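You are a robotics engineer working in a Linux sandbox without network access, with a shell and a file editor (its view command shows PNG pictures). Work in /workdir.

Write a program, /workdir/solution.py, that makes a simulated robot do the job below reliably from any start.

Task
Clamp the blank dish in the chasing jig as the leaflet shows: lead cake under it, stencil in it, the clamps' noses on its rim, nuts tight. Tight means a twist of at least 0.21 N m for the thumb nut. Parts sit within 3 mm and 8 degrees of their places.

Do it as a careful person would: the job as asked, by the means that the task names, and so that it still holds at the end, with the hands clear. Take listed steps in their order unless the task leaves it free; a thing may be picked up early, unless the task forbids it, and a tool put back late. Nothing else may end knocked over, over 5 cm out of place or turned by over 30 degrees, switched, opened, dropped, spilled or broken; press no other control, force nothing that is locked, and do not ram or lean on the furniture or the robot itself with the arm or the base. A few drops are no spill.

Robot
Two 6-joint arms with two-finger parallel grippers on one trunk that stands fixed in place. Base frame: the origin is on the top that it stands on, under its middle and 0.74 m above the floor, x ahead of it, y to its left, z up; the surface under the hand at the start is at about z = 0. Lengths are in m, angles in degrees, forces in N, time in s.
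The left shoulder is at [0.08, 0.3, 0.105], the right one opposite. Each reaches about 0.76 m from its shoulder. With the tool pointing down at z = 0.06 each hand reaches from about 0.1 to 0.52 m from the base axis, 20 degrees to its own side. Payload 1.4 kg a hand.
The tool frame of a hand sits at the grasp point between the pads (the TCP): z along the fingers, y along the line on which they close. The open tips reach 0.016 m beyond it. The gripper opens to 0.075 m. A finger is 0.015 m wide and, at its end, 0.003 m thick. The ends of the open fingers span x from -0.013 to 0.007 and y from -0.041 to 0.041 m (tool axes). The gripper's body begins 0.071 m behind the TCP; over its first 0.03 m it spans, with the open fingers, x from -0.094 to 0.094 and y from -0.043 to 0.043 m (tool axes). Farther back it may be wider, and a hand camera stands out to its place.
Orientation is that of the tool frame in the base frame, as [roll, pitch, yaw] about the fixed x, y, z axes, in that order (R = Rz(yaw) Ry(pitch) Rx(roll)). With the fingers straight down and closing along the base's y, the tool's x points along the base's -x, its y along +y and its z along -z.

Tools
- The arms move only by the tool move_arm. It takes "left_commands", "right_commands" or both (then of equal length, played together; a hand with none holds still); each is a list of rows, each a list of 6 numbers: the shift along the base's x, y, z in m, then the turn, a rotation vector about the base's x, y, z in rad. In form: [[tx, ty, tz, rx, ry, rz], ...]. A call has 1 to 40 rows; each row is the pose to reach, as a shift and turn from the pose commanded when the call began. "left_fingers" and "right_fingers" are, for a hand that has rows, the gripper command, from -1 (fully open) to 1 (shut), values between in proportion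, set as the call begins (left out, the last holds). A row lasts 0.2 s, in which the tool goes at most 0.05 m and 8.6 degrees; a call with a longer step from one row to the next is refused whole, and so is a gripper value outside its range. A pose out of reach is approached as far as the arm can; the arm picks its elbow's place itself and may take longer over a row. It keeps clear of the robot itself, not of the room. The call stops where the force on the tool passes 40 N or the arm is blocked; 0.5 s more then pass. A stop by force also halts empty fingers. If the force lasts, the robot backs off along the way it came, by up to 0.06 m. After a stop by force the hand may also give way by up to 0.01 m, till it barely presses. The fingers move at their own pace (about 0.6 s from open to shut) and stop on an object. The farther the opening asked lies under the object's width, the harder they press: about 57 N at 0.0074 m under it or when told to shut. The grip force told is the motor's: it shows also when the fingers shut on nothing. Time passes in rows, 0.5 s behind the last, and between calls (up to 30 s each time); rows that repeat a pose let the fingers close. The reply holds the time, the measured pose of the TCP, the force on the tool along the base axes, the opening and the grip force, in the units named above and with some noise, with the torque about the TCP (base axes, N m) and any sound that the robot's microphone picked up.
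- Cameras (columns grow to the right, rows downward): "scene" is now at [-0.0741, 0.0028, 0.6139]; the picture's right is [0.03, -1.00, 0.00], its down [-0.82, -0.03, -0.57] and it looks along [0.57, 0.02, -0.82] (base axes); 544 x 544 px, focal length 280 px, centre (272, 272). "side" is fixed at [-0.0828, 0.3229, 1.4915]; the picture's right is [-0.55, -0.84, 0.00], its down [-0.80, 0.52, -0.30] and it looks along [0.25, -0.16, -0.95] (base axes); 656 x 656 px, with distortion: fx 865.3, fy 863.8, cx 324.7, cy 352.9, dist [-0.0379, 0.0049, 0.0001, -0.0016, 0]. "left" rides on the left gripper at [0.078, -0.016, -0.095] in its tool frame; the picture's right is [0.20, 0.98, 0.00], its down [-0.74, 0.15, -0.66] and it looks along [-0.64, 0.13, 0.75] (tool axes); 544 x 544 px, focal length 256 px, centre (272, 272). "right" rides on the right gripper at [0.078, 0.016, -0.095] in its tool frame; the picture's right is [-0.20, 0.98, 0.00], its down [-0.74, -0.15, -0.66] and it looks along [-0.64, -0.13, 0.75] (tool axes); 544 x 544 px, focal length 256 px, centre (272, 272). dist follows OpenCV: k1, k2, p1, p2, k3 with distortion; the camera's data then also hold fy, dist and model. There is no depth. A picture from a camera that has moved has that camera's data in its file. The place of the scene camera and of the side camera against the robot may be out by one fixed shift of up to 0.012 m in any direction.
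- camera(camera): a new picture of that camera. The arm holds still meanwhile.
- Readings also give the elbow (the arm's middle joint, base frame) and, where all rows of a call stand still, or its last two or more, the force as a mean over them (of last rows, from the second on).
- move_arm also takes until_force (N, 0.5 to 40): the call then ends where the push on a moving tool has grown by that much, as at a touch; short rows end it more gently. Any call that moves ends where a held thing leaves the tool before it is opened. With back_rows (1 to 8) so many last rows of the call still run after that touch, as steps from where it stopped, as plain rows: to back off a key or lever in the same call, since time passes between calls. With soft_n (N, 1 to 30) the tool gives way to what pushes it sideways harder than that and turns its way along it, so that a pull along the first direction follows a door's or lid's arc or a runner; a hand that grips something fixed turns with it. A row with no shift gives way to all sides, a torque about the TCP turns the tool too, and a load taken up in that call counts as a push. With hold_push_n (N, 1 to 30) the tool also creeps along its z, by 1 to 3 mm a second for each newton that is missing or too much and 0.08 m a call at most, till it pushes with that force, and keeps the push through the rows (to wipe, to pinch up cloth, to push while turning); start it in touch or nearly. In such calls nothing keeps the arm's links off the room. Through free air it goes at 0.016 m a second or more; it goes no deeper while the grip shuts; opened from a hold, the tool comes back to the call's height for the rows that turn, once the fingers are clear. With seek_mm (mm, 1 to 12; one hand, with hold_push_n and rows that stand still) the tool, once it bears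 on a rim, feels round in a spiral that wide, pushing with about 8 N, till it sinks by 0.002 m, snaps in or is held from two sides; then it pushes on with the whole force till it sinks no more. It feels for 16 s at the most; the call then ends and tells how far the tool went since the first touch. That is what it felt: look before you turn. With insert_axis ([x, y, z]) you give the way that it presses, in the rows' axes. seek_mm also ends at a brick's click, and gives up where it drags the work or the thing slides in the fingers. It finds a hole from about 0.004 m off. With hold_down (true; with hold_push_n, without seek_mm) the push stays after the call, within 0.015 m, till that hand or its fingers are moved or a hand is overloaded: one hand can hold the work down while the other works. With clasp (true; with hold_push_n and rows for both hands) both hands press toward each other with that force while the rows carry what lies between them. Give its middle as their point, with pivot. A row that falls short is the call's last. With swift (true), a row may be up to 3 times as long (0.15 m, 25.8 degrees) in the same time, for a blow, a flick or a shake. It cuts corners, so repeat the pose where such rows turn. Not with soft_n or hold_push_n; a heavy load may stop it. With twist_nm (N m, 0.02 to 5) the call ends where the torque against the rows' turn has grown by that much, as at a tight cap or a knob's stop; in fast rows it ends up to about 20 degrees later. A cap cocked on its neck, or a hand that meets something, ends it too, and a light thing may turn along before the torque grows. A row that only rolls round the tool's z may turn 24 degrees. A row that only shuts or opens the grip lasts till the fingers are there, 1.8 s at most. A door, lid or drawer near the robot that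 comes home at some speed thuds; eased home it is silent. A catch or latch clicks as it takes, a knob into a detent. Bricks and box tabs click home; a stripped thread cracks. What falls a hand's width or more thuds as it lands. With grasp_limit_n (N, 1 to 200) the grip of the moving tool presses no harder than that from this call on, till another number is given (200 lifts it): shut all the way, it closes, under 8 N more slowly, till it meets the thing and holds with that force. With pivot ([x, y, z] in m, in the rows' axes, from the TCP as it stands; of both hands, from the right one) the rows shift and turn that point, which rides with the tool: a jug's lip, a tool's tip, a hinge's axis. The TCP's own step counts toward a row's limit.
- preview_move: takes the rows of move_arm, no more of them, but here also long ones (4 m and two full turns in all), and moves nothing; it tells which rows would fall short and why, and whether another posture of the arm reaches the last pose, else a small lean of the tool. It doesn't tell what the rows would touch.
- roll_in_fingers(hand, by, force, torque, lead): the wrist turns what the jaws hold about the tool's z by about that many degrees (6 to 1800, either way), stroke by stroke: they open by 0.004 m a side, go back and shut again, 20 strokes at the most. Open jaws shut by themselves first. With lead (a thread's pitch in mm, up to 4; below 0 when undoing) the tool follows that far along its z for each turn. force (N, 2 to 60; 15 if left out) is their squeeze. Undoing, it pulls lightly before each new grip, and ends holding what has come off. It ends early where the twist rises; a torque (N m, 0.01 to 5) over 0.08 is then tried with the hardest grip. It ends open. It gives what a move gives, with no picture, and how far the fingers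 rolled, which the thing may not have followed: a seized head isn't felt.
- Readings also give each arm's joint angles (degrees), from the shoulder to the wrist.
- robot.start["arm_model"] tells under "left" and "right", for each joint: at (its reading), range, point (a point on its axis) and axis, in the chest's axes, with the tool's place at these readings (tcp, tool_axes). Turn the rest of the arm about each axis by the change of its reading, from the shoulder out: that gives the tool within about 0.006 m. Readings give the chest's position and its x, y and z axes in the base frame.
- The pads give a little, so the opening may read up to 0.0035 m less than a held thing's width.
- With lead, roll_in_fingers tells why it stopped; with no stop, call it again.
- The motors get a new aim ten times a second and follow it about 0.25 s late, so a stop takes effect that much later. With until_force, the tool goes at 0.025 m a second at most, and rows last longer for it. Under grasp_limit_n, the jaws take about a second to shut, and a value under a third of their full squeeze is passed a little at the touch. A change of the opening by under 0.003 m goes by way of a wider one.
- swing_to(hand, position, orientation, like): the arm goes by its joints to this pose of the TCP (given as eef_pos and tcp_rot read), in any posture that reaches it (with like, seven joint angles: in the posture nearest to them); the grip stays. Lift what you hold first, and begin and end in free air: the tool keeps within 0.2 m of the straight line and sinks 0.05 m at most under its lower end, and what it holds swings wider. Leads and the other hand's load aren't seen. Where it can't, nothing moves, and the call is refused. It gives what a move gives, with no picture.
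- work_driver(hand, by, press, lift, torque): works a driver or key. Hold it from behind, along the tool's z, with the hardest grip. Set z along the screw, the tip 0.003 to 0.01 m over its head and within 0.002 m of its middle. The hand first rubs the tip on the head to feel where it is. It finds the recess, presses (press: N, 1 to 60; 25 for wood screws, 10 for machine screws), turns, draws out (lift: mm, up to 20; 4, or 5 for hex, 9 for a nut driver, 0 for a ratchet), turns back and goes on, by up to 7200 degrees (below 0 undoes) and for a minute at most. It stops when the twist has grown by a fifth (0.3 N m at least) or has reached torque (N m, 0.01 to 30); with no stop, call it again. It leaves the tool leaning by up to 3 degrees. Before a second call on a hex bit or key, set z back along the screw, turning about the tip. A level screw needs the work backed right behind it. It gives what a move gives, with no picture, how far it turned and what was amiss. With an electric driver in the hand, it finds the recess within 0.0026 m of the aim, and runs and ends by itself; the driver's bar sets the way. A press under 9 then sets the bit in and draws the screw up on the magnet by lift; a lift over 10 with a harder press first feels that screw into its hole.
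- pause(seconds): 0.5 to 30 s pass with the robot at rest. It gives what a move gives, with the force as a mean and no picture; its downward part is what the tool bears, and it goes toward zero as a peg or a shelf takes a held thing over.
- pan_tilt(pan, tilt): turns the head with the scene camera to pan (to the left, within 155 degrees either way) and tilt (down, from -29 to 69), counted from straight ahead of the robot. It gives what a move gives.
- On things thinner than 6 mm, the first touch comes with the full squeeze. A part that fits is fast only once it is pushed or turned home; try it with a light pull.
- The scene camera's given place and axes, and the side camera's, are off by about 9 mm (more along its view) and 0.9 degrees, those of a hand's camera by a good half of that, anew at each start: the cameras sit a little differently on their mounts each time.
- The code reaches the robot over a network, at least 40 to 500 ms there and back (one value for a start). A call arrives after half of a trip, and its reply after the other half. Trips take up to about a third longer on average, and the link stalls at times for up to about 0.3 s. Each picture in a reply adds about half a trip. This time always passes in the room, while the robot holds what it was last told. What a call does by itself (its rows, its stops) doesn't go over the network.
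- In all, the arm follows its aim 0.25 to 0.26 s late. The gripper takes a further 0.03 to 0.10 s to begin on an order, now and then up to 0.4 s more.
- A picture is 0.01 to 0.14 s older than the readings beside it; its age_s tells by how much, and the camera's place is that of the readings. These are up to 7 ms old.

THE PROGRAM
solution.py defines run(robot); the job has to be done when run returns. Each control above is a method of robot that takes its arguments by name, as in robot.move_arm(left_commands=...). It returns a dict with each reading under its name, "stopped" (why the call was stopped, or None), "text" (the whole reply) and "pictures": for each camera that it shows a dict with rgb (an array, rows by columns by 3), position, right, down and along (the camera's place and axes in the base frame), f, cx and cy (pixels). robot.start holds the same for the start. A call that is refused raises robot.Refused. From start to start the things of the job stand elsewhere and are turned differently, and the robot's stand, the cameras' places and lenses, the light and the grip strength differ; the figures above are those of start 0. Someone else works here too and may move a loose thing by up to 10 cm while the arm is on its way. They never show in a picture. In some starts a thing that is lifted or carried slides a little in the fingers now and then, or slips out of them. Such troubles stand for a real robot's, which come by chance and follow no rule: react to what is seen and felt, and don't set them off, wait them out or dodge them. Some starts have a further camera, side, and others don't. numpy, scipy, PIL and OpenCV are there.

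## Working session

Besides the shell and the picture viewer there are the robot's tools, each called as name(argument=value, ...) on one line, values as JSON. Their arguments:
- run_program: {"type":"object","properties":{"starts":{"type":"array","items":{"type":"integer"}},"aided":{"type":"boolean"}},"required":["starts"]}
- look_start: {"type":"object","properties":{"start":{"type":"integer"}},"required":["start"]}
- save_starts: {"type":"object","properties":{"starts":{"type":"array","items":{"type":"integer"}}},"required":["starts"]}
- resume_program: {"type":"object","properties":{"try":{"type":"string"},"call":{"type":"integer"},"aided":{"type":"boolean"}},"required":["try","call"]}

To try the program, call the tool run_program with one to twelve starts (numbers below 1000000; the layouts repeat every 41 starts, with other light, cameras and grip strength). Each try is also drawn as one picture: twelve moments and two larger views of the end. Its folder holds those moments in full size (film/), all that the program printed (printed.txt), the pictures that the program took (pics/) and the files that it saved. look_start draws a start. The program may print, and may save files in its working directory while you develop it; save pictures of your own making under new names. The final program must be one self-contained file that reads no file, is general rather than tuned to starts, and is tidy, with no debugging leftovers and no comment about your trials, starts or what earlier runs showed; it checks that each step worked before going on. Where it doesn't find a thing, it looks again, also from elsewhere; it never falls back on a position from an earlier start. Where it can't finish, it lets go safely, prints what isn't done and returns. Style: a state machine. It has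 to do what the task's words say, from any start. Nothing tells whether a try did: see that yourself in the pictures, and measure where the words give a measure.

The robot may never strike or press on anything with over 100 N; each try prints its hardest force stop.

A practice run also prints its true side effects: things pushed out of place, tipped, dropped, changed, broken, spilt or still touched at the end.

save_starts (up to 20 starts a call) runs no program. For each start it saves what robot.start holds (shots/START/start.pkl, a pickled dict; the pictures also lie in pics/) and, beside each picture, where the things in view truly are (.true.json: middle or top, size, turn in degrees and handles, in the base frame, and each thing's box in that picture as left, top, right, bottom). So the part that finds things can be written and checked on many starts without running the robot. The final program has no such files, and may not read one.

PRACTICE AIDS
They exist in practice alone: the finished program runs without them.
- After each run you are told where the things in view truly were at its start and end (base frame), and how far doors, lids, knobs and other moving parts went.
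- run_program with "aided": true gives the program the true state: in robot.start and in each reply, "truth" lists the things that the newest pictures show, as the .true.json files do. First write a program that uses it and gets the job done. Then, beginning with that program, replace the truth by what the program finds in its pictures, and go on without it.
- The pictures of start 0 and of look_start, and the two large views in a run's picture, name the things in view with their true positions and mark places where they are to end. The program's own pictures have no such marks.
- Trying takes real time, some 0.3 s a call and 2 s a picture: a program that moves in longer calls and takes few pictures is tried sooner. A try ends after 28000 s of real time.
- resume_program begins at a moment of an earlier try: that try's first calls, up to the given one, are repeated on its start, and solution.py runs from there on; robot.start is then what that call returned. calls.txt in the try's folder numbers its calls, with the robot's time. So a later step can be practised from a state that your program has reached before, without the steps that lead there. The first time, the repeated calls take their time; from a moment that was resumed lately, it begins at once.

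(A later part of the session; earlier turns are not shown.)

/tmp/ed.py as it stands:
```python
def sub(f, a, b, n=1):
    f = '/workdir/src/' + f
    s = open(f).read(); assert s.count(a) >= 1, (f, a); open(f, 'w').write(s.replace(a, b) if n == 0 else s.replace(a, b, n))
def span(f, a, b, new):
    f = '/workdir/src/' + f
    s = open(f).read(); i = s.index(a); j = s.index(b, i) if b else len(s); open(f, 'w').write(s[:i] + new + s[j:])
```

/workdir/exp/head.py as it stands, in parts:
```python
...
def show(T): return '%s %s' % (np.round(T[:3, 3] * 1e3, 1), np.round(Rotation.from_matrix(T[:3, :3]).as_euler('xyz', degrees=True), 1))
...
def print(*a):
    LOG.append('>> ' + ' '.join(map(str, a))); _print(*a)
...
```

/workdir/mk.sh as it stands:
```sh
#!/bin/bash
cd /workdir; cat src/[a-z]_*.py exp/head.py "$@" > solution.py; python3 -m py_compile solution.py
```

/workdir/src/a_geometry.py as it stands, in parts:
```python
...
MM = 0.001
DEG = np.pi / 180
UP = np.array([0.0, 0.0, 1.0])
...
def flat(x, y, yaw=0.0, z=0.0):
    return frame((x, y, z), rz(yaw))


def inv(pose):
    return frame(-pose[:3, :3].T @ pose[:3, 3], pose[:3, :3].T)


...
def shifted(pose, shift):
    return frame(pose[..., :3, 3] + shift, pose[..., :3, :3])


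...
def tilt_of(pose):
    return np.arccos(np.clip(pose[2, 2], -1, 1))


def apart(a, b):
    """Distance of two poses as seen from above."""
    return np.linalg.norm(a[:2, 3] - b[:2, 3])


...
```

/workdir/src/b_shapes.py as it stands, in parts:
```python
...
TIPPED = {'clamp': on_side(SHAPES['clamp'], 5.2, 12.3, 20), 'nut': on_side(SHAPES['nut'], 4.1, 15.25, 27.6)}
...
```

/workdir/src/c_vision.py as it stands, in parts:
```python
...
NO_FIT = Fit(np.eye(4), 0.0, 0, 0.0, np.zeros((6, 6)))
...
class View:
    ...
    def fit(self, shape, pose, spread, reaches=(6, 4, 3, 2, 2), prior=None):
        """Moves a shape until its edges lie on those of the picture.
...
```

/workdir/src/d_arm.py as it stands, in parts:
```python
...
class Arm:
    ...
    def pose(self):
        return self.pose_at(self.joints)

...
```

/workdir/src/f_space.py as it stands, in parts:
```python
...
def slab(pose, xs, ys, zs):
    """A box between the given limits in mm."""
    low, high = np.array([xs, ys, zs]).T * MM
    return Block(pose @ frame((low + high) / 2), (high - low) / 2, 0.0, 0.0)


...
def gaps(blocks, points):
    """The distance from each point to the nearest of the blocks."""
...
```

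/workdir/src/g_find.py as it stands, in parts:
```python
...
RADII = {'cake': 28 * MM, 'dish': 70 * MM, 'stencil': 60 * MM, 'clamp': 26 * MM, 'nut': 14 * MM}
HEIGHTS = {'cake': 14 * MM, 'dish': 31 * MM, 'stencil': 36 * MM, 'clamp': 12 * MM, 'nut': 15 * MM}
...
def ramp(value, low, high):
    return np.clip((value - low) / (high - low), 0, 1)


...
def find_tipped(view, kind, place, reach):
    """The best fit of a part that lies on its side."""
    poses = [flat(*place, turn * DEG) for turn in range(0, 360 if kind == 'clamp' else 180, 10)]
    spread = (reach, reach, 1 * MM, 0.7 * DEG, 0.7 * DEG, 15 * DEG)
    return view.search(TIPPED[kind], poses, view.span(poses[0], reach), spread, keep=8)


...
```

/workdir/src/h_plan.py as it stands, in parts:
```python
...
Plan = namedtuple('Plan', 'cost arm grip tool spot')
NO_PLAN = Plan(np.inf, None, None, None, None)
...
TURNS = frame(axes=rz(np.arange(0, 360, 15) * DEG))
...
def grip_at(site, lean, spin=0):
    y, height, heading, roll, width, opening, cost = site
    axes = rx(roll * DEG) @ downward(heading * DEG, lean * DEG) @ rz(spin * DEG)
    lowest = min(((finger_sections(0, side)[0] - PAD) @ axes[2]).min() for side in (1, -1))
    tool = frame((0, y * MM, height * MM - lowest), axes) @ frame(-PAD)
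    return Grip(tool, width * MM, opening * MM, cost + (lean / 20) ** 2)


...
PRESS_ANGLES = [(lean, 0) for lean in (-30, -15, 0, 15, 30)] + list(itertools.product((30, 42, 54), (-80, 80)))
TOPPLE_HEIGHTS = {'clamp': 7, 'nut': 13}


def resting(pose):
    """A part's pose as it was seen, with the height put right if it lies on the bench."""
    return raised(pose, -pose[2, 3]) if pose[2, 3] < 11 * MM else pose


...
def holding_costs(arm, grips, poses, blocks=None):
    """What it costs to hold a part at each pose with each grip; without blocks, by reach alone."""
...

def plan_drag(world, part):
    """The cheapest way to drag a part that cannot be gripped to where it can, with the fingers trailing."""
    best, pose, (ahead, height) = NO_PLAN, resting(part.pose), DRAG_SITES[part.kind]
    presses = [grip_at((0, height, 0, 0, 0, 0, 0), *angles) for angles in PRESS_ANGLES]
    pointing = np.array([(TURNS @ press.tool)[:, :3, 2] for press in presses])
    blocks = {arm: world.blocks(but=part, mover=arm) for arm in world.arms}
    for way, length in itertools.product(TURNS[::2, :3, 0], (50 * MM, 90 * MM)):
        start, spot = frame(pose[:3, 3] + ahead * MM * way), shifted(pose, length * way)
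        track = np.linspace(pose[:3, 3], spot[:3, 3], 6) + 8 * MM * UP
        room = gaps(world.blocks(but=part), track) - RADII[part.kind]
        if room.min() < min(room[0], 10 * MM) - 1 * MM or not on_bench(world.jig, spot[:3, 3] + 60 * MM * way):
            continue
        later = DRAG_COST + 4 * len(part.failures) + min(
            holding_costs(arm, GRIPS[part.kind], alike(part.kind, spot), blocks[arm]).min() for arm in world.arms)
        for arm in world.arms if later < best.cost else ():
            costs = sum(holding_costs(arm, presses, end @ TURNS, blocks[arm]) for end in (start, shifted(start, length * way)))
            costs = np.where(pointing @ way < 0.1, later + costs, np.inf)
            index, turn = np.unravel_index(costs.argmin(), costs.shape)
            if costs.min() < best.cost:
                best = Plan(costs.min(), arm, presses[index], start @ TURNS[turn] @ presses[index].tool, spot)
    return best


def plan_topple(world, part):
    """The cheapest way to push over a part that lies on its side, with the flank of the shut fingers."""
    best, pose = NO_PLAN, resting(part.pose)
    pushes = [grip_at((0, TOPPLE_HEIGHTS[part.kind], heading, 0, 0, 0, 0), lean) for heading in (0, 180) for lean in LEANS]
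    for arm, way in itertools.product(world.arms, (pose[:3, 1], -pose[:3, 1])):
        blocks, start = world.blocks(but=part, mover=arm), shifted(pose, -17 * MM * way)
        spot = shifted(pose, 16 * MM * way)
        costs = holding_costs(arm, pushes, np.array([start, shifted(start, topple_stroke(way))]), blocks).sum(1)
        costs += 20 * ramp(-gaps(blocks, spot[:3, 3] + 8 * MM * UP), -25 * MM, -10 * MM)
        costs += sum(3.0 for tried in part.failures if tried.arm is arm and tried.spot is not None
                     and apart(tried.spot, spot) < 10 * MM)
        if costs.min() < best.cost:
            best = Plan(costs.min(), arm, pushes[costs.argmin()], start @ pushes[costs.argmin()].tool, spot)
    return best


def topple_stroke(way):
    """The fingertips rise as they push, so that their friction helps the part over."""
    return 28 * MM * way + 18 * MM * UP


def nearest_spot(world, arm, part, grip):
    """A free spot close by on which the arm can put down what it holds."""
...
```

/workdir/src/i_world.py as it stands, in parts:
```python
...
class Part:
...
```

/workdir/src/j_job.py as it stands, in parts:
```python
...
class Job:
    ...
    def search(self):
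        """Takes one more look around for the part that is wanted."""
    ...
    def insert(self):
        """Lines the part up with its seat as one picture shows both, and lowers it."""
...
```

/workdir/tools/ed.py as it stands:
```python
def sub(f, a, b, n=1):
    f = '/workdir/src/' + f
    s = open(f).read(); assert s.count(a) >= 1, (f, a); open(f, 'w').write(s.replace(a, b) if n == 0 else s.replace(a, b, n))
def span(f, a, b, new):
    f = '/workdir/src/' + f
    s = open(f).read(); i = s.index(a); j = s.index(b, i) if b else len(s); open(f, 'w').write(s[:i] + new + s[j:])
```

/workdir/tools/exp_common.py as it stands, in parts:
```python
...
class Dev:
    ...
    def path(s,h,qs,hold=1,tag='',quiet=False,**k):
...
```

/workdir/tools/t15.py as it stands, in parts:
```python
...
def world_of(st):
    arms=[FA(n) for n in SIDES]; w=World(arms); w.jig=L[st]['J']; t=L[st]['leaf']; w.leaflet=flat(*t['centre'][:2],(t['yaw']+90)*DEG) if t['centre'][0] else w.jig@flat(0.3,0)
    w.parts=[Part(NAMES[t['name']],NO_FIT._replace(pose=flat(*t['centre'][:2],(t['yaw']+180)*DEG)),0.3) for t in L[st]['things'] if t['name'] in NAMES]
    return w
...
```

```bash
cd /workdir && cat src/a_geometry.py src/d_arm.py src/e_calib.py
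```

```text
import contextlib
import copy
import itertools
import re
from collections import namedtuple
from functools import lru_cache, partial

import cv2
import numpy as np
from scipy import ndimage
from scipy.optimize import least_squares
from scipy.spatial import ConvexHull
from scipy.spatial.transform import Rotation

MM = 0.001
DEG = np.pi / 180
UP = np.array([0.0, 0.0, 1.0])
RANDOM = np.random.default_rng(0)


class Trouble(Exception):
    """A step did not work out and has to be tried anew."""


# ---------------------------------------------------------------- geometry

def turn_about(axis, angle):
    """The rotation about a base axis, for one angle or an array of them."""
    i, j = (axis + 1) % 3, (axis + 2) % 3
    axes = np.zeros(np.shape(angle) + (3, 3))
    axes[..., axis, axis] = 1
    axes[..., i, i] = axes[..., j, j] = np.cos(angle)
    axes[..., j, i], axes[..., i, j] = np.sin(angle), -np.sin(angle)
    return axes


rx, ry, rz = (partial(turn_about, axis) for axis in range(3))


def unit(v):
    v = np.asarray(v, float)
    return v / np.maximum(np.linalg.norm(v, axis=-1, keepdims=True), 1e-12)


def wrap(a, period=2 * np.pi):
    return (a + period / 2) % period - period / 2


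def frame(position=(0, 0, 0), axes=np.eye(3)):
    pose = np.zeros(np.broadcast_shapes(np.shape(position)[:-1], np.shape(axes)[:-2]) + (4, 4))
    pose[..., :3, 3], pose[..., :3, :3], pose[..., 3, 3] = position, axes, 1
    return pose


def flat(x, y, yaw=0.0, z=0.0):
    return frame((x, y, z), rz(yaw))


def inv(pose):
    return frame(-pose[:3, :3].T @ pose[:3, 3], pose[:3, :3].T)


def apply(pose, points):
    """Points of a body at one pose, or at each of an array of poses."""
    points = np.asarray(points)
    position = pose[..., :3, 3] if min(pose.ndim - 1, points.ndim) == 1 else pose[..., None, :3, 3]
    return points @ np.swapaxes(pose[..., :3, :3], -1, -2) + position


def twist(x):
    return frame(x[:3], cv2.Rodrigues(np.asarray(x[3:6], float))[0])


def turn_of(axes):
    return Rotation.from_matrix(axes).as_rotvec()


def untwist(pose):
    return np.r_[pose[:3, 3], turn_of(pose[:3, :3])]


def shifted(pose, shift):
    return frame(pose[..., :3, 3] + shift, pose[..., :3, :3])


def raised(pose, height):
    return shifted(pose, height * UP)


def between(a, b, share):
    turn = cv2.Rodrigues(share * turn_of(b[:3, :3] @ a[:3, :3].T))[0]
    return frame(a[:3, 3] + share * (b[:3, 3] - a[:3, 3]), turn @ a[:3, :3])


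def yaw_of(pose):
    return np.arctan2(pose[..., 1, 0], pose[..., 0, 0])


def level(pose):
    return frame(pose[:3, 3], rz(yaw_of(pose)))


def tilt_of(pose):
    return np.arccos(np.clip(pose[2, 2], -1, 1))


def apart(a, b):
    """Distance of two poses as seen from above."""
    return np.linalg.norm(a[:2, 3] - b[:2, 3])


def downward(yaw, lean=0.0):
    """Tool axes with the camera looking towards yaw and the fingers leaning that way."""
    return rz(yaw) @ ry(np.pi - lean)


# ---------------------------------------------------------------- arms

SIDES = {'left': 1.0, 'right': -1.0}
SHOULDER, UPPER_ARM, FOREARM, WRIST = 0.02, 0.264, np.hypot(0.06, 0.245), 0.074
BEND = np.arctan2(0.06, 0.245)
TOOL = np.array([0.044, 0.0, 0.1663])
LOWEST = np.array([-148, -88, 17, -88, -88, -118]) * DEG
HIGHEST = np.array([148, 118, 175, 88, 88, 118]) * DEG
MOUNTS = {'left': twist([0.0779, -0.0162, -0.095, -0.5998, -0.48814, 1.30365]),
          'right': twist([0.0779, 0.0162, -0.095, -0.51513, -0.63265, 1.68977])}
STIFFNESS = np.array([80.0, 80.0, 80.0, 10.0, 10.0, 10.0])
FRICTION = np.array([0.4, 1.0, 0.85, 0.75, 0.65, 0.6]) * DEG
LEVERS = np.array([0.4, 0.4, 0.35, 0.25, 0.18, 0.1])
TUCKED, AT_EASE = np.array([[-32, 106, 80, 0, 0], [10, 75, 80, 0, 0]]) * DEG
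FULL_OPENING = 75 * MM
GRIPPER_ROW = 385


def base_of(name):
    return np.array([0.06, 0.3 * SIDES[name], 0.105])


def link_frames(name, q):
    """Frames at the shoulder, the elbow, the forearm's end, the wrist and the TCP."""
    swing = frame(base_of(name), rz(q[..., 0]))
    shoulder = swing @ frame((SHOULDER, 0, 0), ry(q[..., 1]))
    elbow = shoulder @ frame((0, 0, UPPER_ARM), ry(q[..., 2]))
    forearm = elbow @ frame((-0.06, 0, 0.245), ry(q[..., 3]))
    wrist = forearm @ frame((0, 0, WRIST), rx(q[..., 4]) @ rz(q[..., 5]))
    return shoulder, elbow, forearm, wrist, wrist @ frame(TOOL)


def forward(name, q):
    return link_frames(name, q)[-1]


def inverse(name, pose):
    """The joints for a pose or an array of poses; beyond its reach the arm is stretched out."""
    x, y, z = np.moveaxis(apply(pose, -TOOL) - base_of(name), -1, 0)
    swing = np.arctan2(y, x)
    axes = rz(-swing) @ pose[..., :3, :3]
    pitch = np.arctan2(axes[..., 0, 2], axes[..., 2, 2]) % (2 * np.pi)
    out, up = np.hypot(x, y) - SHOULDER - WRIST * np.sin(pitch), z - WRIST * np.cos(pitch)
    cosine = np.clip((out * out + up * up - UPPER_ARM ** 2 - FOREARM ** 2) / (2 * UPPER_ARM * FOREARM), -1, 1)
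    elbow = np.arccos(cosine)
    shoulder = np.arctan2(out, up) - np.arctan2(FOREARM * np.sin(elbow), UPPER_ARM + FOREARM * cosine)
    return np.stack([swing, shoulder, elbow + BEND, pitch - shoulder - elbow - BEND,
                     np.arcsin(np.clip(-axes[..., 1, 2], -1, 1)), np.arctan2(axes[..., 1, 0], axes[..., 1, 1])], -1)


def droop(q):
    """How far the links' weight bends the joints beyond what their motors read."""
    pitch = q[..., 1:4].sum(-1)
    upper, fore, hand = np.sin([q[..., 1], q[..., 1] + q[..., 2] - BEND, pitch])
    return np.stack([0 * hand, 0.4 * upper + 0.23 * fore, 0.39 * fore + 0.1 * hand, 0.72 * hand,
                     0.54 * np.sin(q[..., 4]) * np.cos(pitch), 0 * hand], -1) * DEG


def usable(q, margin=3 * DEG):
    """Whether joints are within their ranges, with the wrist clear of the base's axis."""
    out = SHOULDER + UPPER_ARM * np.sin(q[..., 1]) + FOREARM * np.sin(q[..., 1] + q[..., 2] - BEND) \
        + WRIST * np.sin(q[..., 1:4].sum(-1))
    return np.all((q > LOWEST + margin) & (q < HIGHEST - margin), -1) & (out > 50 * MM)


def balls_along(a, b, radius, count):
    return np.c_[np.linspace(a, b, count), np.broadcast_to(radius, count)] * MM


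@lru_cache(None)
def hand_balls(name, opening_mm):
    """Balls (x, y, z, radius) that fill the fingers, the gripper's body and the camera."""
    side, balls = SIDES[name], []
    for z in (13, 8, 2, -5, -13, -23, -34, -47, -60):
        front, back, inner, outer = (np.interp(-z, -FINGER[:, 0], column) for column in FINGER.T[1:])
        radius, count = (outer - inner) / 2, 3 + int((front - back) / 15)
        for y in np.array([1, -1]) * (opening_mm / 2 + inner + radius):
            balls.append(balls_along((front - radius, y, z), (back + radius, y, z), radius, count))
    for y in (-22, 22):
        balls.append(balls_along((-72, y, -88), (-16, y, -88), 24, 3))
    balls.append(balls_along((-44, 0, -112), (-44, 0, -140), 42, 2))
    balls.append(balls_along((10, -8 * side, -118), (62, -14 * side, -108), 14, 3))
    balls.append(balls_along((82, -17 * side, -100), (82, -17 * side, -100), 19, 1))
    return np.vstack(balls)


LINK_BALLS = (balls_along((0, 0, 160), (0, 0, 264), np.array([38, 42, 45, 50]), 4),
              balls_along((-60, 0, 20), (-60, 0, 245), np.array([48, 44, 38, 38, 38, 42]), 6),
              balls_along((0, 0, 74), (-55, 0, 74), 40, 2))


def arm_balls(name, q, hand):
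    """Centres and radii of the balls that fill an arm, the hand's first."""
    shoulder, elbow, forearm, _, tool = link_frames(name, q)
    groups = list(zip((tool, shoulder, elbow, forearm), (hand, *LINK_BALLS)))
    return (np.concatenate([apply(pose, balls[:, :3]) for pose, balls in groups], -2),
            np.concatenate([balls[:, 3] for _, balls in groups]))


class Link:
    """Passes calls to the robot and keeps the newest readings."""

    def __init__(self, robot):
        self.robot = robot
        self.readings = robot.start
        self.log = [('start', {}, robot.start, None)]  #DEV

    def call(self, control, **arguments):
        try:
            reply = getattr(self.robot, control)(**arguments)
        except self.robot.Refused as refusal:
            raise Trouble(f'{control} was refused: {refusal}') from None
        if 'left_eef_pos' in reply:
            self.readings = reply
        self.log.append((control, arguments, {k: v for k, v in reply.items() if k != 'pictures'}, {k: {a: b for a, b in v.items() if a != 'rgb'} for k, v in reply.get('pictures', {}).items()}))  #DEV
        return reply

    def picture(self, camera):
        return self.call('camera', camera=camera)['pictures'][camera]

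    def scene(self, pan, tilt):
        self.call('pan_tilt', pan=float(np.clip(pan / DEG, -150, 150)), tilt=float(np.clip(tilt / DEG, 0, 68)))
        view = View(self.picture('scene'))
        view.index = len(self.log) - 1  #DEV
        VIEWS.append(dict(index=view.index, name='scene', pose=view.pose, t=self.readings['t']))  #DEV
        return view


class Arm:
    """One arm with its hand camera.

    Joints are counted as the motors read them. Poses are true ones: the readings with the
    joints' offsets and the base's shift and tilt, all measured with the camera. Commands lead
    the wanted joints by the lag that friction causes, which is learnt on the way.
    """

    def __init__(self, link, name):
        self.link, self.name = link, name
        self.errors = np.zeros(11)
        self.mount = MOUNTS[name]
        self.band, self.bias, self.load = FRICTION.copy(), np.zeros(6), None
        self.home = self.aim = self.joints
        self.aim_known, self.barred = True, []
        self.mount_quality = 0.0
        picture = link.readings.get('pictures', {}).get(name) or link.picture(name)
        self.picture_shift = picture['position'] - (self.reading @ self.mount)[:3, 3]
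        self.measure_mount(picture)

    @property
    def reading(self):
        readings = self.link.readings
        axes = Rotation.from_euler('xyz', readings[self.name + '_tcp_rot'], degrees=True).as_matrix()
        return frame(readings[self.name + '_eef_pos'], axes)

    @property
    def joints(self):
        return inverse(self.name, self.reading)

    @property
    def width(self):
        return max(self.link.readings[self.name + '_gripper_width'], 0.0)

    @property
    def pose(self):
        return self.pose_at(self.joints)

    def stand(self, errors):
        base = frame(base_of(self.name))
        return base @ twist(np.r_[errors[6:], 0]) @ inv(base)

    def offsets(self, q, errors):
        return errors[:6] + droop(q) - droop(self.home)

    def pose_at(self, q, errors=None):
        errors = self.errors if errors is None else errors
        return self.stand(errors) @ forward(self.name, q + self.offsets(q, errors))

    def joints_for(self, pose):
        q = inverse(self.name, inv(self.stand(self.errors)) @ pose)
        return q - self.offsets(q - self.offsets(q, self.errors), self.errors)

    def need(self, pose):
        q = self.joints_for(pose)
        if not usable(q, 0.3 * DEG):
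            raise Trouble(f'the {self.name} arm does not reach {np.round(pose[:3, 3], 3)}')
        return q

    def send(self, aims, opening=None, stride=35 * MM, turn=8 * DEG, rest=2, **options):
        """Takes the command through the given joints."""
        path = [self.aim]
        for aim in aims:
            start, aim = path[-1], np.clip(aim, LOWEST, HIGHEST)
            for count in itertools.count(1):
                steps = [start + (aim - start) * k / count for k in range(count + 1)]
                poses = [forward(self.name, q) for q in steps]
                moves = np.array([untwist(inv(a) @ b) for a, b in zip(poses, poses[1:])])
                if np.linalg.norm(moves[:, :3], axis=1).max() <= stride \
                        and np.linalg.norm(moves[:, 3:], axis=1).max() <= turn:
                    break
            path += steps[1:]
        path = path[1:] + [path[-1]] * rest
        if opening is not None:
            options[self.name + '_fingers'] = float(np.clip(1 - 2 * opening / FULL_OPENING, -1, 1))
        while path:
            origin, poses = forward(self.name, self.aim), forward(self.name, np.array(path[:40]))
            rows = np.c_[poses[:, :3, 3] - origin[:3, 3], turn_of(poses[:, :3, :3] @ origin[:3, :3].T)]
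            rows = list(itertools.takewhile(lambda row: np.linalg.norm(row[3:]) < 170 * DEG, rows.tolist()))
            reply = self.link.call('move_arm', **{self.name + '_commands': rows}, **options)
            short = re.search(r'out of reach.*?row (\d+)', reply['text'])
            if reply['stopped'] or short:
                self.aim, self.aim_known = self.joints + self.sag(self.joints), False
                if short and len(path) > 1:
                    row = int(short[1]) - 1
                    self.barred.append(path[row])
                    self.send(path[max(row - 4, 0):row][:1], rest=1) if row else None
                raise Trouble(f"the {self.name} arm stopped: {reply['stopped'] or 'out of reach'}")
            self.aim, path = path[len(rows) - 1], path[len(rows):]

    def sag(self, q):
        """How far the command has to lead the joints for the hand to stay there without friction."""
        if self.load is None:
            return self.bias
        force, point = self.load
        places = apply(self.pose_at(q + 1e-5 * np.eye(7, 6)), point)
        return self.bias - (places[:6] - places[6]) @ force / 1e-5 / STIFFNESS

    def recover_aim(self):
        """In free air, sets the command to a known pose again after a stop has changed it."""
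        if self.aim_known:
            return
        aim = np.clip(self.joints + self.sag(self.joints), LOWEST + DEG, HIGHEST - DEG)
        pose = forward(self.name, aim)
        with contextlib.suppress(Trouble):
            self.link.call('swing_to', hand=self.name, position=pose[:3, 3].tolist(),
                           orientation=Rotation.from_matrix(pose[:3, :3]).as_euler('xyz', degrees=True).tolist(),
                           like=list(self.link.readings[self.name + '_joint angles']))
            self.aim, self.aim_known = aim, True

    def follow(self, goals, free=True, least=0.15 * DEG, extra=0.0, **options):
        """Takes the joints through the goals, each led by its friction in the way it turns."""
        here = start = self.joints
        sense, aims = np.zeros(6), []
        for goal in goals:
            moving = np.abs(goal - here) > least
            way = np.sign(goal - here) * moving
            if np.any(way != sense):
                aims.append(here + self.sag(here) + way * self.band)
            start, here, sense = here, np.where(moving, goal, here), way
            aims.append(here + self.sag(here) + sense * (self.band + extra))
        self.send(aims, **options)
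        if free:
            reached = self.joints
            surplus = self.aim - reached - self.sag(reached) - sense * self.band
            surplus = np.clip(surplus, -0.6 * DEG, 0.6 * DEG) * ((reached - start) * sense > 0.1 * DEG)
            self.bias = self.bias + 0.45 * surplus
            self.band = np.clip(self.band + 0.25 * sense * surplus, 0.4 * FRICTION, 2.2 * FRICTION)

    def glide(self, pose, stride=15 * MM, **options):
        """Goes to the pose in a straight line."""
        start = self.pose
        count = int(np.linalg.norm(pose[:3, 3] - start[:3, 3]) / (20 * MM)) + 1
        goals = [self.need(between(start, pose, k / count)) for k in range(1, count + 1)]
        self.follow(goals, stride=stride, **options)

    def settle(self, pose, point=(0, 0, 0), within=0.6 * MM, upright=2.5 * MM, rounds=14, free=True):
        """Brings a point that rides with the tool exactly over its place, at last by the wrist alone."""
        goal, place, extra = self.need(pose), apply(pose, point), np.zeros(6)
        for attempt in range(rounds):
            here = self.joints
            miss = place - apply(self.pose, point)
            turn = turn_of(pose[:3, :3] @ self.pose[:3, :3].T)
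            step = np.where(np.abs(goal - here) > np.array([0.35, 0.5, 0.4, 9, 9, 9]) * DEG, goal - here, 0)
            if abs(miss[2]) > upright:
                step[1:3] = (goal - here)[1:3]
            print('      settle', attempt, np.round(miss * 1e3, 1), np.round(turn / DEG, 1), np.round((goal - here) / DEG, 2)) if VERBOSE > 1 else None  #DEV
            if attempt > rounds // 2:
                step[:] = 0
            if not step.any() and np.linalg.norm(miss[:2]) < within and abs(turn[2]) < 1.0 * DEG:
                break
            step[3:] = self.wrist_step(here + step, pose, point)
            step *= np.abs(step) > np.array([0.1, 0.1, 0.1, 0.07, 0.1, 0.5]) * DEG
            self.follow([here + step], free, least=1e-6, extra=extra, stride=5 * MM, rest=1)
            extra = (extra + 0.15 * DEG) * (step != 0) * (np.abs(self.joints - here) < 0.07 * DEG)
        print('    settled', attempt, np.round((place - apply(self.pose, point)) * 1e3, 1), np.round(turn / DEG, 1)) if VERBOSE > 0 else None  #DEV
        return np.linalg.norm((place - apply(self.pose, point))[:2]) < 2 * within

    def dipped(self, q, depth):
        """The joints with the hand lowered by the shoulder alone, which leaves the others' friction at rest."""
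        radius = np.linalg.norm((self.pose_at(q)[:3, 3] - base_of(self.name))[:2]) - SHOULDER
        return q + np.eye(6)[1] * depth / radius

    def wrist_step(self, q, pose, point):
        """The turn of the wrist's joints that brings the point over its place and keeps the heading."""
        def miss(joints):
            now = self.pose_at(joints)
            return np.r_[(apply(pose, point) - apply(now, point))[:2], 0.03 * turn_of(pose[:3, :3] @ now[:3, :3].T)]

        rates = np.array([miss(q) - miss(q + step) for step in 1e-5 * np.eye(6)[3:]]).T / 1e-5
        return np.linalg.lstsq(rates, miss(q), rcond=None)[0]

    def set_fingers(self, opening, **options):
        self.send([], opening, rest=4, **options)

    def look(self):
        """A picture of the hand camera, with the gripper masked out."""
        picture = self.link.picture(self.name)
        q = inverse(self.name, shifted(camera_pose(picture), -self.picture_shift) @ inv(MOUNTS[self.name]))
        if self.mount_quality < 0.85 and self.width > 0.9 * FULL_OPENING:
            self.measure_mount(picture)
        view = View(picture, self.pose_at(q) @ self.mount)
        view.joints, view.tool = q, self.pose_at(q)
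        view.blocked[GRIPPER_ROW:] = True
        view.screens = fingers_shape(self.width).moved(view.tool).solids
        view.fingers = [apply(view.tool, np.vstack(pair)) for side in (1, -1)
                        for pair in itertools.pairwise(finger_sections(self.width, side))]
        view.index = len(self.link.log) - 1  #DEV
        VIEWS.append(dict(index=view.index, name=self.name, joints=q, pose=view.pose, mount=self.mount, width=self.width, errors=self.errors.copy(), t=self.link.readings['t']))  #DEV
        return view

    def measure_mount(self, picture):
        """Finds how the camera sits on the hand from how it sees the fingers."""
        view = View(picture, np.eye(4))
        view.blocked[GRIPPER_ROW:] = True
        shape, nominal = fingers_shape(self.width), inv(MOUNTS[self.name])
        spread = (5 * MM,) * 3 + (0.25 * DEG,) * 3
        for x, y in itertools.product((-4 * MM, 0, 4 * MM), repeat=2):
            fit = view.fit(shape, nominal @ frame((x, y, 0)), spread, (10, 6, 4, 3, 2, 2), nominal)
            if fit.quality > self.mount_quality:
                self.mount, self.mount_quality = inv(fit.pose), fit.quality


# ---------------------------------------------------------------- calibration

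class Calibration:
    """Solves for the jig's pose and the arms' errors from views of the jig."""

    # Per arm: the joints' offsets and the base's shift. For both: the tilt of the bases, which give to the arms' weight.
    ERROR_SPREAD = np.r_[np.repeat((0.2, 3.5), 3) * DEG, 20 * MM, 20 * MM, 6 * MM]
    TILT, TILT_SPREAD = np.array([[0, -0.75], [0.25, 0.4]]) * DEG

    def __init__(self, arms, jig):
        self.arms, self.sightings = arms, []
        self.guess = np.array([jig[0, 3], jig[1, 3], yaw_of(jig)])
        self.state = np.r_[self.guess, self.TILT, np.zeros(18)]

    @property
    def jig(self):
        return flat(*self.state[:3])

    def add(self, arm, view, fit):
        floor = np.diag(np.array([0.4 * MM] * 3 + [0.15 * DEG] * 3) ** 2)
        covariance = np.linalg.inv(fit.weight + 1e-3 * np.eye(6)) + floor
        self.sightings.append((arm, view.joints, inv(view.pose) @ fit.pose,
                               np.linalg.cholesky(np.linalg.inv(covariance)).T))
        self.state = least_squares(self.misfit, self.state, loss='soft_l1', f_scale=2.0, x_scale='jac', max_nfev=15).x
        for each, errors in self.errors(self.state).items():
            each.errors = errors

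    def errors(self, x):
        return {arm: np.r_[own, x[3:5]] for arm, own in zip(self.arms, x[5:].reshape(-1, 9))}

    def misfit(self, x):
        jig, errors = flat(*x[:3]), self.errors(x)
        terms = [(x[:3] - self.guess) / [15 * MM, 15 * MM, 3 * DEG], (x[3:5] - self.TILT) / self.TILT_SPREAD]
        for arm in self.arms:
            slip = (arm.pose_at(arm.home, errors[arm]) - forward(arm.name, arm.home))[:3, 3]
            terms += [errors[arm][:9] / self.ERROR_SPREAD, slip / (3 * MM)]
        for arm, q, seen, weight in self.sightings:
            terms.append(weight @ untwist(inv(arm.pose_at(q, errors[arm]) @ arm.mount @ seen) @ jig))
        return np.concatenate(terms)
```

```bash
cd /workdir && export OMP_NUM_THREADS=1 OPENBLAS_NUM_THREADS=1 && python3 - <<'E'
import sys; sys.path.insert(0,'tools')
from ed import *
sub('h_plan.py', """TOPPLE_HEIGHTS = {'clamp': 7, 'nut': 13}
""", """# Of a part on its side, in mm: how high the fingertips begin to push it, and how high it stands.
TOPPLE_HEIGHTS = {'clamp': (7, 20), 'nut': (13, 28)}
""")
sub('h_plan.py', """def plan_drag(world, part):""", """def presses_at(height):
    \"\"\"Ways to set the shut fingertips at a height, and where they point for each way and turn.\"\"\"
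    presses = [grip_at((0, height, 0, 0, 0, 0, 0), *angles) for angles in PRESS_ANGLES]
    return presses, np.array([(TURNS @ press.tool)[:, :3, 2] for press in presses])


def plan_drag(world, part):""")
sub('h_plan.py', """    presses = [grip_at((0, height, 0, 0, 0, 0, 0), *angles) for angles in PRESS_ANGLES]
    pointing = np.array([(TURNS @ press.tool)[:, :3, 2] for press in presses])
    blocks = {arm""", """    presses, pointing = presses_at(height)
    blocks = {arm""")
span('h_plan.py', 'def plan_topple', 'def topple_stroke', '''def plan_topple(world, part):
    """The cheapest way to push over a part that lies on its side, with the shut fingertips leading."""
    best, pose, (height, top) = NO_PLAN, resting(part.pose), TOPPLE_HEIGHTS[part.kind]
    pushes, pointing = presses_at(height)
    sides = np.array([-1, 1]) / MM
    body = slab(pose, sides * RADII[part.kind], sides * HEIGHTS[part.kind] / 2, (0, top))
    for arm, side in itertools.product(world.arms, (1, -1)):
        blocks, way = world.blocks(but=part, mover=arm), side * pose[:3, 1]
        start, spot = shifted(pose, -19 * MM * way) @ TURNS, shifted(pose, 16 * MM * way)
        costs = holding_costs(arm, pushes, start, blocks + [body]) \\
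            + holding_costs(arm, pushes, shifted(start, topple_stroke(way)), blocks)
        costs += np.where(side * pointing[..., 1] > -0.1, 0, np.inf)
        costs += 20 * ramp(-gaps(blocks, spot[:3, 3] + 8 * MM * UP), -25 * MM, -10 * MM)
        costs += sum(3.0 for tried in part.failures if tried.arm is arm and tried.spot is not None
                     and apart(tried.spot, spot) < 10 * MM)
        index, turn = np.unravel_index(costs.argmin(), costs.shape)
        if costs.min() < best.cost:
            best = Plan(costs.min(), arm, pushes[index], start[turn] @ pushes[index].tool, spot)
    return best


''')
sub('h_plan.py', "return 28 * MM * way + 18 * MM * UP", "return 30 * MM * way + 18 * MM * UP")
sub('g_find.py', '''    """The best fit of a part that lies on its side."""''', '''    """The best fit of a part that lies on its side, if it is a good one."""''')
sub('g_find.py', '''    return view.search(TIPPED[kind], poses, view.span(poses[0], reach), spread, keep=8)
''', '''    fit = view.search(TIPPED[kind], poses, view.span(poses[0], reach), spread, keep=8)
    return fit if fit.quality > 0.62 else NO_FIT
''')
sub('a_geometry.py', '''def tilt_of(pose):
    return np.arccos(np.clip(pose[2, 2], -1, 1))


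''', '')
E
grep -n "tilt_of" src/*.py exp/*.py | head
python3 - <<'E'
import sys; sys.path.insert(0,'/workdir/tools')
import os; os.chdir('/workdir')
from t15 import *
w=world_of(0)
for kind,x,y,yaw in (('nut',.507,-.408,75.6),('nut',.583,-.286,106),('clamp',.543,-.268,90),('nut',.472,-.325,75),('clamp',.443,-.371,-88),('nut',.187,.224,150),('nut',.6,-.45,0),('nut',.6,-.45,75),('clamp',.6,-.45,75),('clamp',.2,-.15,75),('clamp',.15,-.15,0)):
    w.parts=[]; p=Part(kind,NO_FIT._replace(pose=flat(x,y,yaw*DEG)),0.2); p.tipped=True; w.parts=[p]
    pl=plan_topple(w,p)
    print(kind,x,y,yaw,round(pl.cost,1),pl.arm and (pl.arm.name,show(inv(p.pose)@pl.tool),np.round((pl.spot-p.pose)[:2,3]/MM)))
E
```

```text
nut 0.507 -0.408 75.6 4.4 ('right', '[-0.1 19.  28.4] [180. -15. -15.]', array([15., -4.]))
nut 0.583 -0.286 106 6.7 ('right', '[ 2.  23.3 27.3] [150.4   5.    8.7]', array([15.,  4.]))
clamp 0.543 -0.268 90 4.5 ('right', '[-0.1 19.  22.4] [180. -15. -15.]', array([16.,  0.]))
nut 0.472 -0.325 75 2.3 ('right', '[ -2.  -19.   27.3] [-180.    0. -180.]', array([-15.,   4.]))
clamp 0.443 -0.371 -88 1.6 ('right', '[ -2.  -19.   21.3] [180.   0. 180.]', array([16.,  1.]))
nut 0.187 0.224 150 4.0 ('left', '[ -0.1 -19.1  28.4] [180. -15.  30.]', array([ -8., -14.]))
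nut 0.6 -0.45 0 6.4 ('right', '[-5.5 20.5 28.4] [180.  30. 165.]', array([  0., -16.]))
nut 0.6 -0.45 75 6.9 ('right', '[ 2.  23.3 27.3] [150.4   5.    8.7]', array([15., -4.]))
clamp 0.6 -0.45 75 6.3 ('right', '[ 2.  23.3 21.3] [150.4   5.    8.7]', array([15., -4.]))
clamp 0.2 -0.15 75 1.0 ('right', '[ -2.  -19.   21.3] [-180.    0. -180.]', array([-15.,   4.]))
clamp 0.15 -0.15 0 1.3 ('right', '[ -2.  -19.   21.3] [180.   0. 180.]', array([ 0., 16.]))
```

```bash
cd /workdir && ./mk.sh exp/xtip.py
```

```text
(no output)
```

run_program(starts=[0,4,21,9], aided=true)

```text
start 0: the program ran to its end; ended at 313 s after 93 calls; force stops 0; side effects: none; picture: runs/024_start0/film.png
truly, at the start (base frame, m): lead cake middle [0.123, 0.148, 0.007], turned -20.0 degrees; blank dish middle [0.301, 0.239, 0.016], turned -6.0 degrees; scale stencil middle [0.441, 0.428, 0.018], turned 103.0 degrees; strap clamp middle [0.436, -0.465, 0.006], turned 40.0 degrees; strap clamp middle [0.478, -0.076, 0.006], turned -109.0 degrees; strap clamp middle [0.383, -0.237, 0.006], turned 84.0 degrees; thumb nut middle [0.226, -0.182, 0.008], turned -37.0 degrees; thumb nut middle [0.153, -0.165, 0.008], turned -178.0 degrees; thumb nut middle [0.367, -0.3, 0.008], turned 92.0 degrees; jig leaflet middle [0.642, -0.009, 0.133], turned -89.0 degrees
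truly, at the end (base frame, m): lead cake middle [0.123, 0.148, 0.007], turned -20.0 degrees; blank dish middle [0.301, 0.239, 0.016], turned -6.0 degrees; scale stencil middle [0.441, 0.428, 0.018], turned 103.0 degrees; strap clamp middle [0.436, -0.465, 0.006], turned 40.0 degrees; strap clamp middle [0.478, -0.076, 0.006], turned -109.0 degrees; strap clamp middle [0.383, -0.237, 0.006], turned 84.0 degrees; thumb nut middle [0.488, -0.177, 0.008], turned 84.0 degrees; thumb nut middle [0.528, -0.338, 0.008], turned 67.0 degrees; thumb nut middle [0.367, -0.3, 0.008], turned 92.0 degrees
no grip for clamp
truth [('thumb nut', [0.469, -0.182, 0.013], 90)] known True tipped True [0.9, 0.0]
truth [('thumb nut', [0.488, -0.177, 0.008], 0)] known True tipped False [0.87, 0.0]
no grip for clamp
truth [('thumb nut', [0.508, -0.338, 0.013], 90)] known True tipped True [0.29, 0.0]
truth [('thumb nut', [0.528, -0.338, 0.008], 0)] known True tipped False [0.95, 0.0]
no grip for clamp
choose: the right arm does not reach [ 0.38 -0.31  0.05]
Not done: a cake is not in its place; a dish is not in its place; a stencil is not in its place; a clamp is not in its place; a clamp is not in its place; a clamp is not in its place; a nut is not in its place; a nut is not in its place; a nut is not in its place.

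start 4: the program ran to its end; ended at 675 s after 210 calls; force stops 0; side effects: none; picture: runs/024_start4/film.png
truly, at the start (base frame, m): lead cake middle [0.177, 0.463, 0.007], turned 116.0 degrees; blank dish middle [0.344, 0.363, 0.016], turned -162.0 degrees; scale stencil middle [0.487, 0.588, 0.018], turned -128.0 degrees; strap clamp middle [0.289, -0.193, 0.006], turned 37.0 degrees; strap clamp middle [0.301, -0.293, 0.006], turned -129.0 degrees; strap clamp middle [0.234, -0.315, 0.006], turned -81.0 degrees; thumb nut middle [0.278, -0.095, 0.008], turned 73.0 degrees; thumb nut middle [0.336, -0.084, 0.008], turned -121.0 degrees; thumb nut middle [0.438, -0.119, 0.008], turned -89.0 degrees; jig leaflet middle [0.591, 0.211, 0.133], turned -99.0 degrees
truly, at the end (base frame, m): lead cake middle [0.177, 0.463, 0.007], turned 116.0 degrees; blank dish middle [0.344, 0.363, 0.016], turned -162.0 degrees; scale stencil middle [0.487, 0.588, 0.018], turned -128.0 degrees; strap clamp middle [0.533, -0.345, 0.006], turned 107.0 degrees; strap clamp middle [0.475, -0.2, 0.01], turned 106.0 degrees; strap clamp middle [0.234, -0.315, 0.006], turned -81.0 degrees; thumb nut middle [0.598, -0.195, 0.008], turned -43.0 degrees; thumb nut middle [0.091, -0.068, 0.008], turned 68.0 degrees; thumb nut middle [0.438, -0.119, 0.008], turned -89.0 degrees
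truth [('strap clamp', [0.542, -0.341, 0.01], 90)] known True tipped True [0.52, 0.65]
truth [('strap clamp', [0.551, -0.341, 0.01], 90)] known True tipped True [0.43, 0.66]
truth [('strap clamp', [0.533, -0.345, 0.006], 180)] known True tipped False [0.59, 0.0]
truth [('thumb nut', [0.577, -0.203, 0.013], 90)] known True tipped True [0.53, 0.99]
truth [('thumb nut', [0.578, -0.203, 0.013], 90)] known True tipped True [0.4, 0.99]
truth [('thumb nut', [0.598, -0.195, 0.008], 0)] known True tipped False [1.0, 0.0]
truth [('strap clamp', [0.475, -0.2, 0.01], 90)] known True tipped False [0.93, 0.0]
truth [('thumb nut', [0.093, 0.107, 0.013], 90)] known True tipped True [0.56, 0.96]
truth [('thumb nut', [0.093, 0.127, 0.008], 0)] known True tipped False [1.0, 0.0]
no grip for clamp
truth [('thumb nut', [0.091, -0.088, 0.013], 90)] known True tipped True [0.67, 0.99]
x_approach: no grip of the nut holds up to a close look
truth [('thumb nut', [0.091, -0.088, 0.013], 90)] known True tipped True [0.39, 0.75]
truth [('thumb nut', [0.091, -0.068, 0.008], 180)] known True tipped False [1.0, 0.0]
Not done: a cake is not in its place; a dish is not in its place; a stencil is not in its place; a clamp is not in its place; a clamp is not in its place; a clamp is not in its place; a nut is not in its place; a nut is not in its place; a nut is not in its place.

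start 21: the program ran to its end; ended at 547 s after 176 calls; force stops 0; side effects: none; picture: runs/024_start21/film.png
truly, at the start (base frame, m): lead cake middle [0.355, 0.509, 0.007], turned -73.0 degrees; blank dish middle [0.207, 0.34, 0.016], turned -15.0 degrees; scale stencil middle [0.586, 0.497, 0.018], turned 13.0 degrees; strap clamp middle [0.131, -0.182, 0.006], turned -141.0 degrees; strap clamp middle [0.364, -0.259, 0.006], turned -15.0 degrees; strap clamp middle [0.542, -0.177, 0.006], turned 102.0 degrees; thumb nut middle [0.199, 0.047, 0.008], turned 31.0 degrees; thumb nut middle [0.372, -0.076, 0.008], turned 168.0 degrees; thumb nut middle [0.363, -0.199, 0.008], turned 93.0 degrees; jig leaflet middle [0.606, 0.106, 0.133], turned -98.0 degrees
truly, at the end (base frame, m): lead cake middle [0.355, 0.509, 0.007], turned -73.0 degrees; blank dish middle [0.207, 0.34, 0.016], turned -15.0 degrees; scale stencil middle [0.586, 0.497, 0.018], turned 13.0 degrees; strap clamp middle [0.131, -0.182, 0.006], turned -141.0 degrees; strap clamp middle [0.443, -0.306, 0.006], turned 91.0 degrees; strap clamp middle [0.542, -0.177, 0.006], turned 102.0 degrees; thumb nut middle [0.528, 0.613, 0.008], turned -150.0 degrees; thumb nut middle [0.451, -0.189, 0.008], turned -96.0 degrees; thumb nut middle [0.597, -0.34, 0.008], turned 165.0 degrees
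truth [('strap clamp', [0.467, -0.306, 0.01], 90)] known True tipped True [0.42, 0.75]
truth [('strap clamp', [0.443, -0.306, 0.006], 180)] known True tipped False [0.69, 0.0]
truth [('thumb nut', [0.514, 0.597, 0.013], 90)] known True tipped True [0.45, 0.8]
truth [('thumb nut', [0.514, 0.597, 0.013], 90)] known True tipped True [0.47, 0.99]
truth [('thumb nut', [0.528, 0.613, 0.008], 0)] known True tipped False [0.97, 0.0]
no grip for clamp
truth [('thumb nut', [0.576, -0.342, 0.013], 90)] known True tipped True [0.57, 1.0]
truth [('thumb nut', [0.597, -0.34, 0.008], 0)] known True tipped False [1.0, 0.0]
no grip for clamp
truth [('thumb nut', [0.431, -0.195, 0.013], 90)] known True tipped True [0.9, 0.0]
truth [('thumb nut', [0.451, -0.189, 0.008], 0)] known True tipped False [0.82, 0.0]
Not done: a cake is not in its place; a dish is not in its place; a stencil is not in its place; a clamp is not in its place; a clamp is not in its place; a clamp is not in its place; a nut is not in its place; a nut is not in its place; a nut is not in its place.

start 9: the program ran to its end; ended at 697 s after 186 calls; force stops 0; side effects: none; picture: runs/024_start9/film.png
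truly, at the start (base frame, m): lead cake middle [0.178, 0.209, 0.007], turned -63.0 degrees; blank dish middle [0.308, 0.198, 0.016], turned 88.0 degrees; scale stencil middle [0.514, 0.371, 0.018], turned 11.0 degrees; strap clamp middle [0.444, -0.29, 0.006], turned -123.0 degrees; strap clamp middle [0.302, -0.246, 0.006], turned -140.0 degrees; thumb nut middle [0.215, -0.163, 0.008], turned 93.0 degrees; thumb nut middle [0.229, -0.34, 0.008], turned 112.0 degrees; thumb nut middle [0.136, -0.125, 0.008], turned -51.0 degrees; jig leaflet middle [0.628, -0.157, 0.133], turned -91.0 degrees
truly, at the end (base frame, m): lead cake middle [0.178, 0.209, 0.007], turned -63.0 degrees; blank dish middle [0.308, 0.198, 0.016], turned 88.0 degrees; scale stencil middle [0.514, 0.371, 0.018], turned 11.0 degrees; strap clamp middle [0.444, -0.29, 0.006], turned -123.0 degrees; strap clamp middle [0.465, 0.16, 0.01], turned -44.0 degrees; thumb nut middle [0.215, -0.163, 0.008], turned 93.0 degrees; thumb nut middle [0.561, 0.189, 0.008], turned 73.0 degrees; thumb nut middle [0.136, -0.125, 0.008], turned -51.0 degrees
truth [('strap clamp', [0.579, -0.471, 0.01], 90)] known True tipped True [0.51, 0.77]
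truth [('strap clamp', [0.6, -0.476, 0.006], 0)] known True tipped False [0.73, 0.0]
truth [('thumb nut', [0.085, 0.083, 0.013], 90)] known True tipped True [0.43, 0.97]
x_approach: no grip of the nut holds up to a close look
truth [('thumb nut', [0.085, 0.083, 0.013], 90)] known True tipped True [0.38, 0.89]
truth [('thumb nut', [0.085, 0.063, 0.008], 180)] known True tipped False [1.0, 0.0]
truth [('strap clamp', [0.465, 0.16, 0.01], 90)] known True tipped True [0.39, 0.71]
truth [('strap clamp', [0.465, 0.16, 0.01], 90)] known False tipped True [0.37, 0.0]
truth [('thumb nut', [0.54, 0.188, 0.013], 90)] known True tipped True [0.65, 0.99]
truth [('thumb nut', [0.561, 0.189, 0.008], 180)] known True tipped False [0.61, 0.0]
choose: the right arm stopped: out of reach
Not done: a cake is not in its place; a dish is not in its place; a stencil is not in its place; a clamp is not in its place; a clamp is not in its place; a clamp is not in its place; a nut is not in its place; a nut is not in its place; a nut is not in its place.
```

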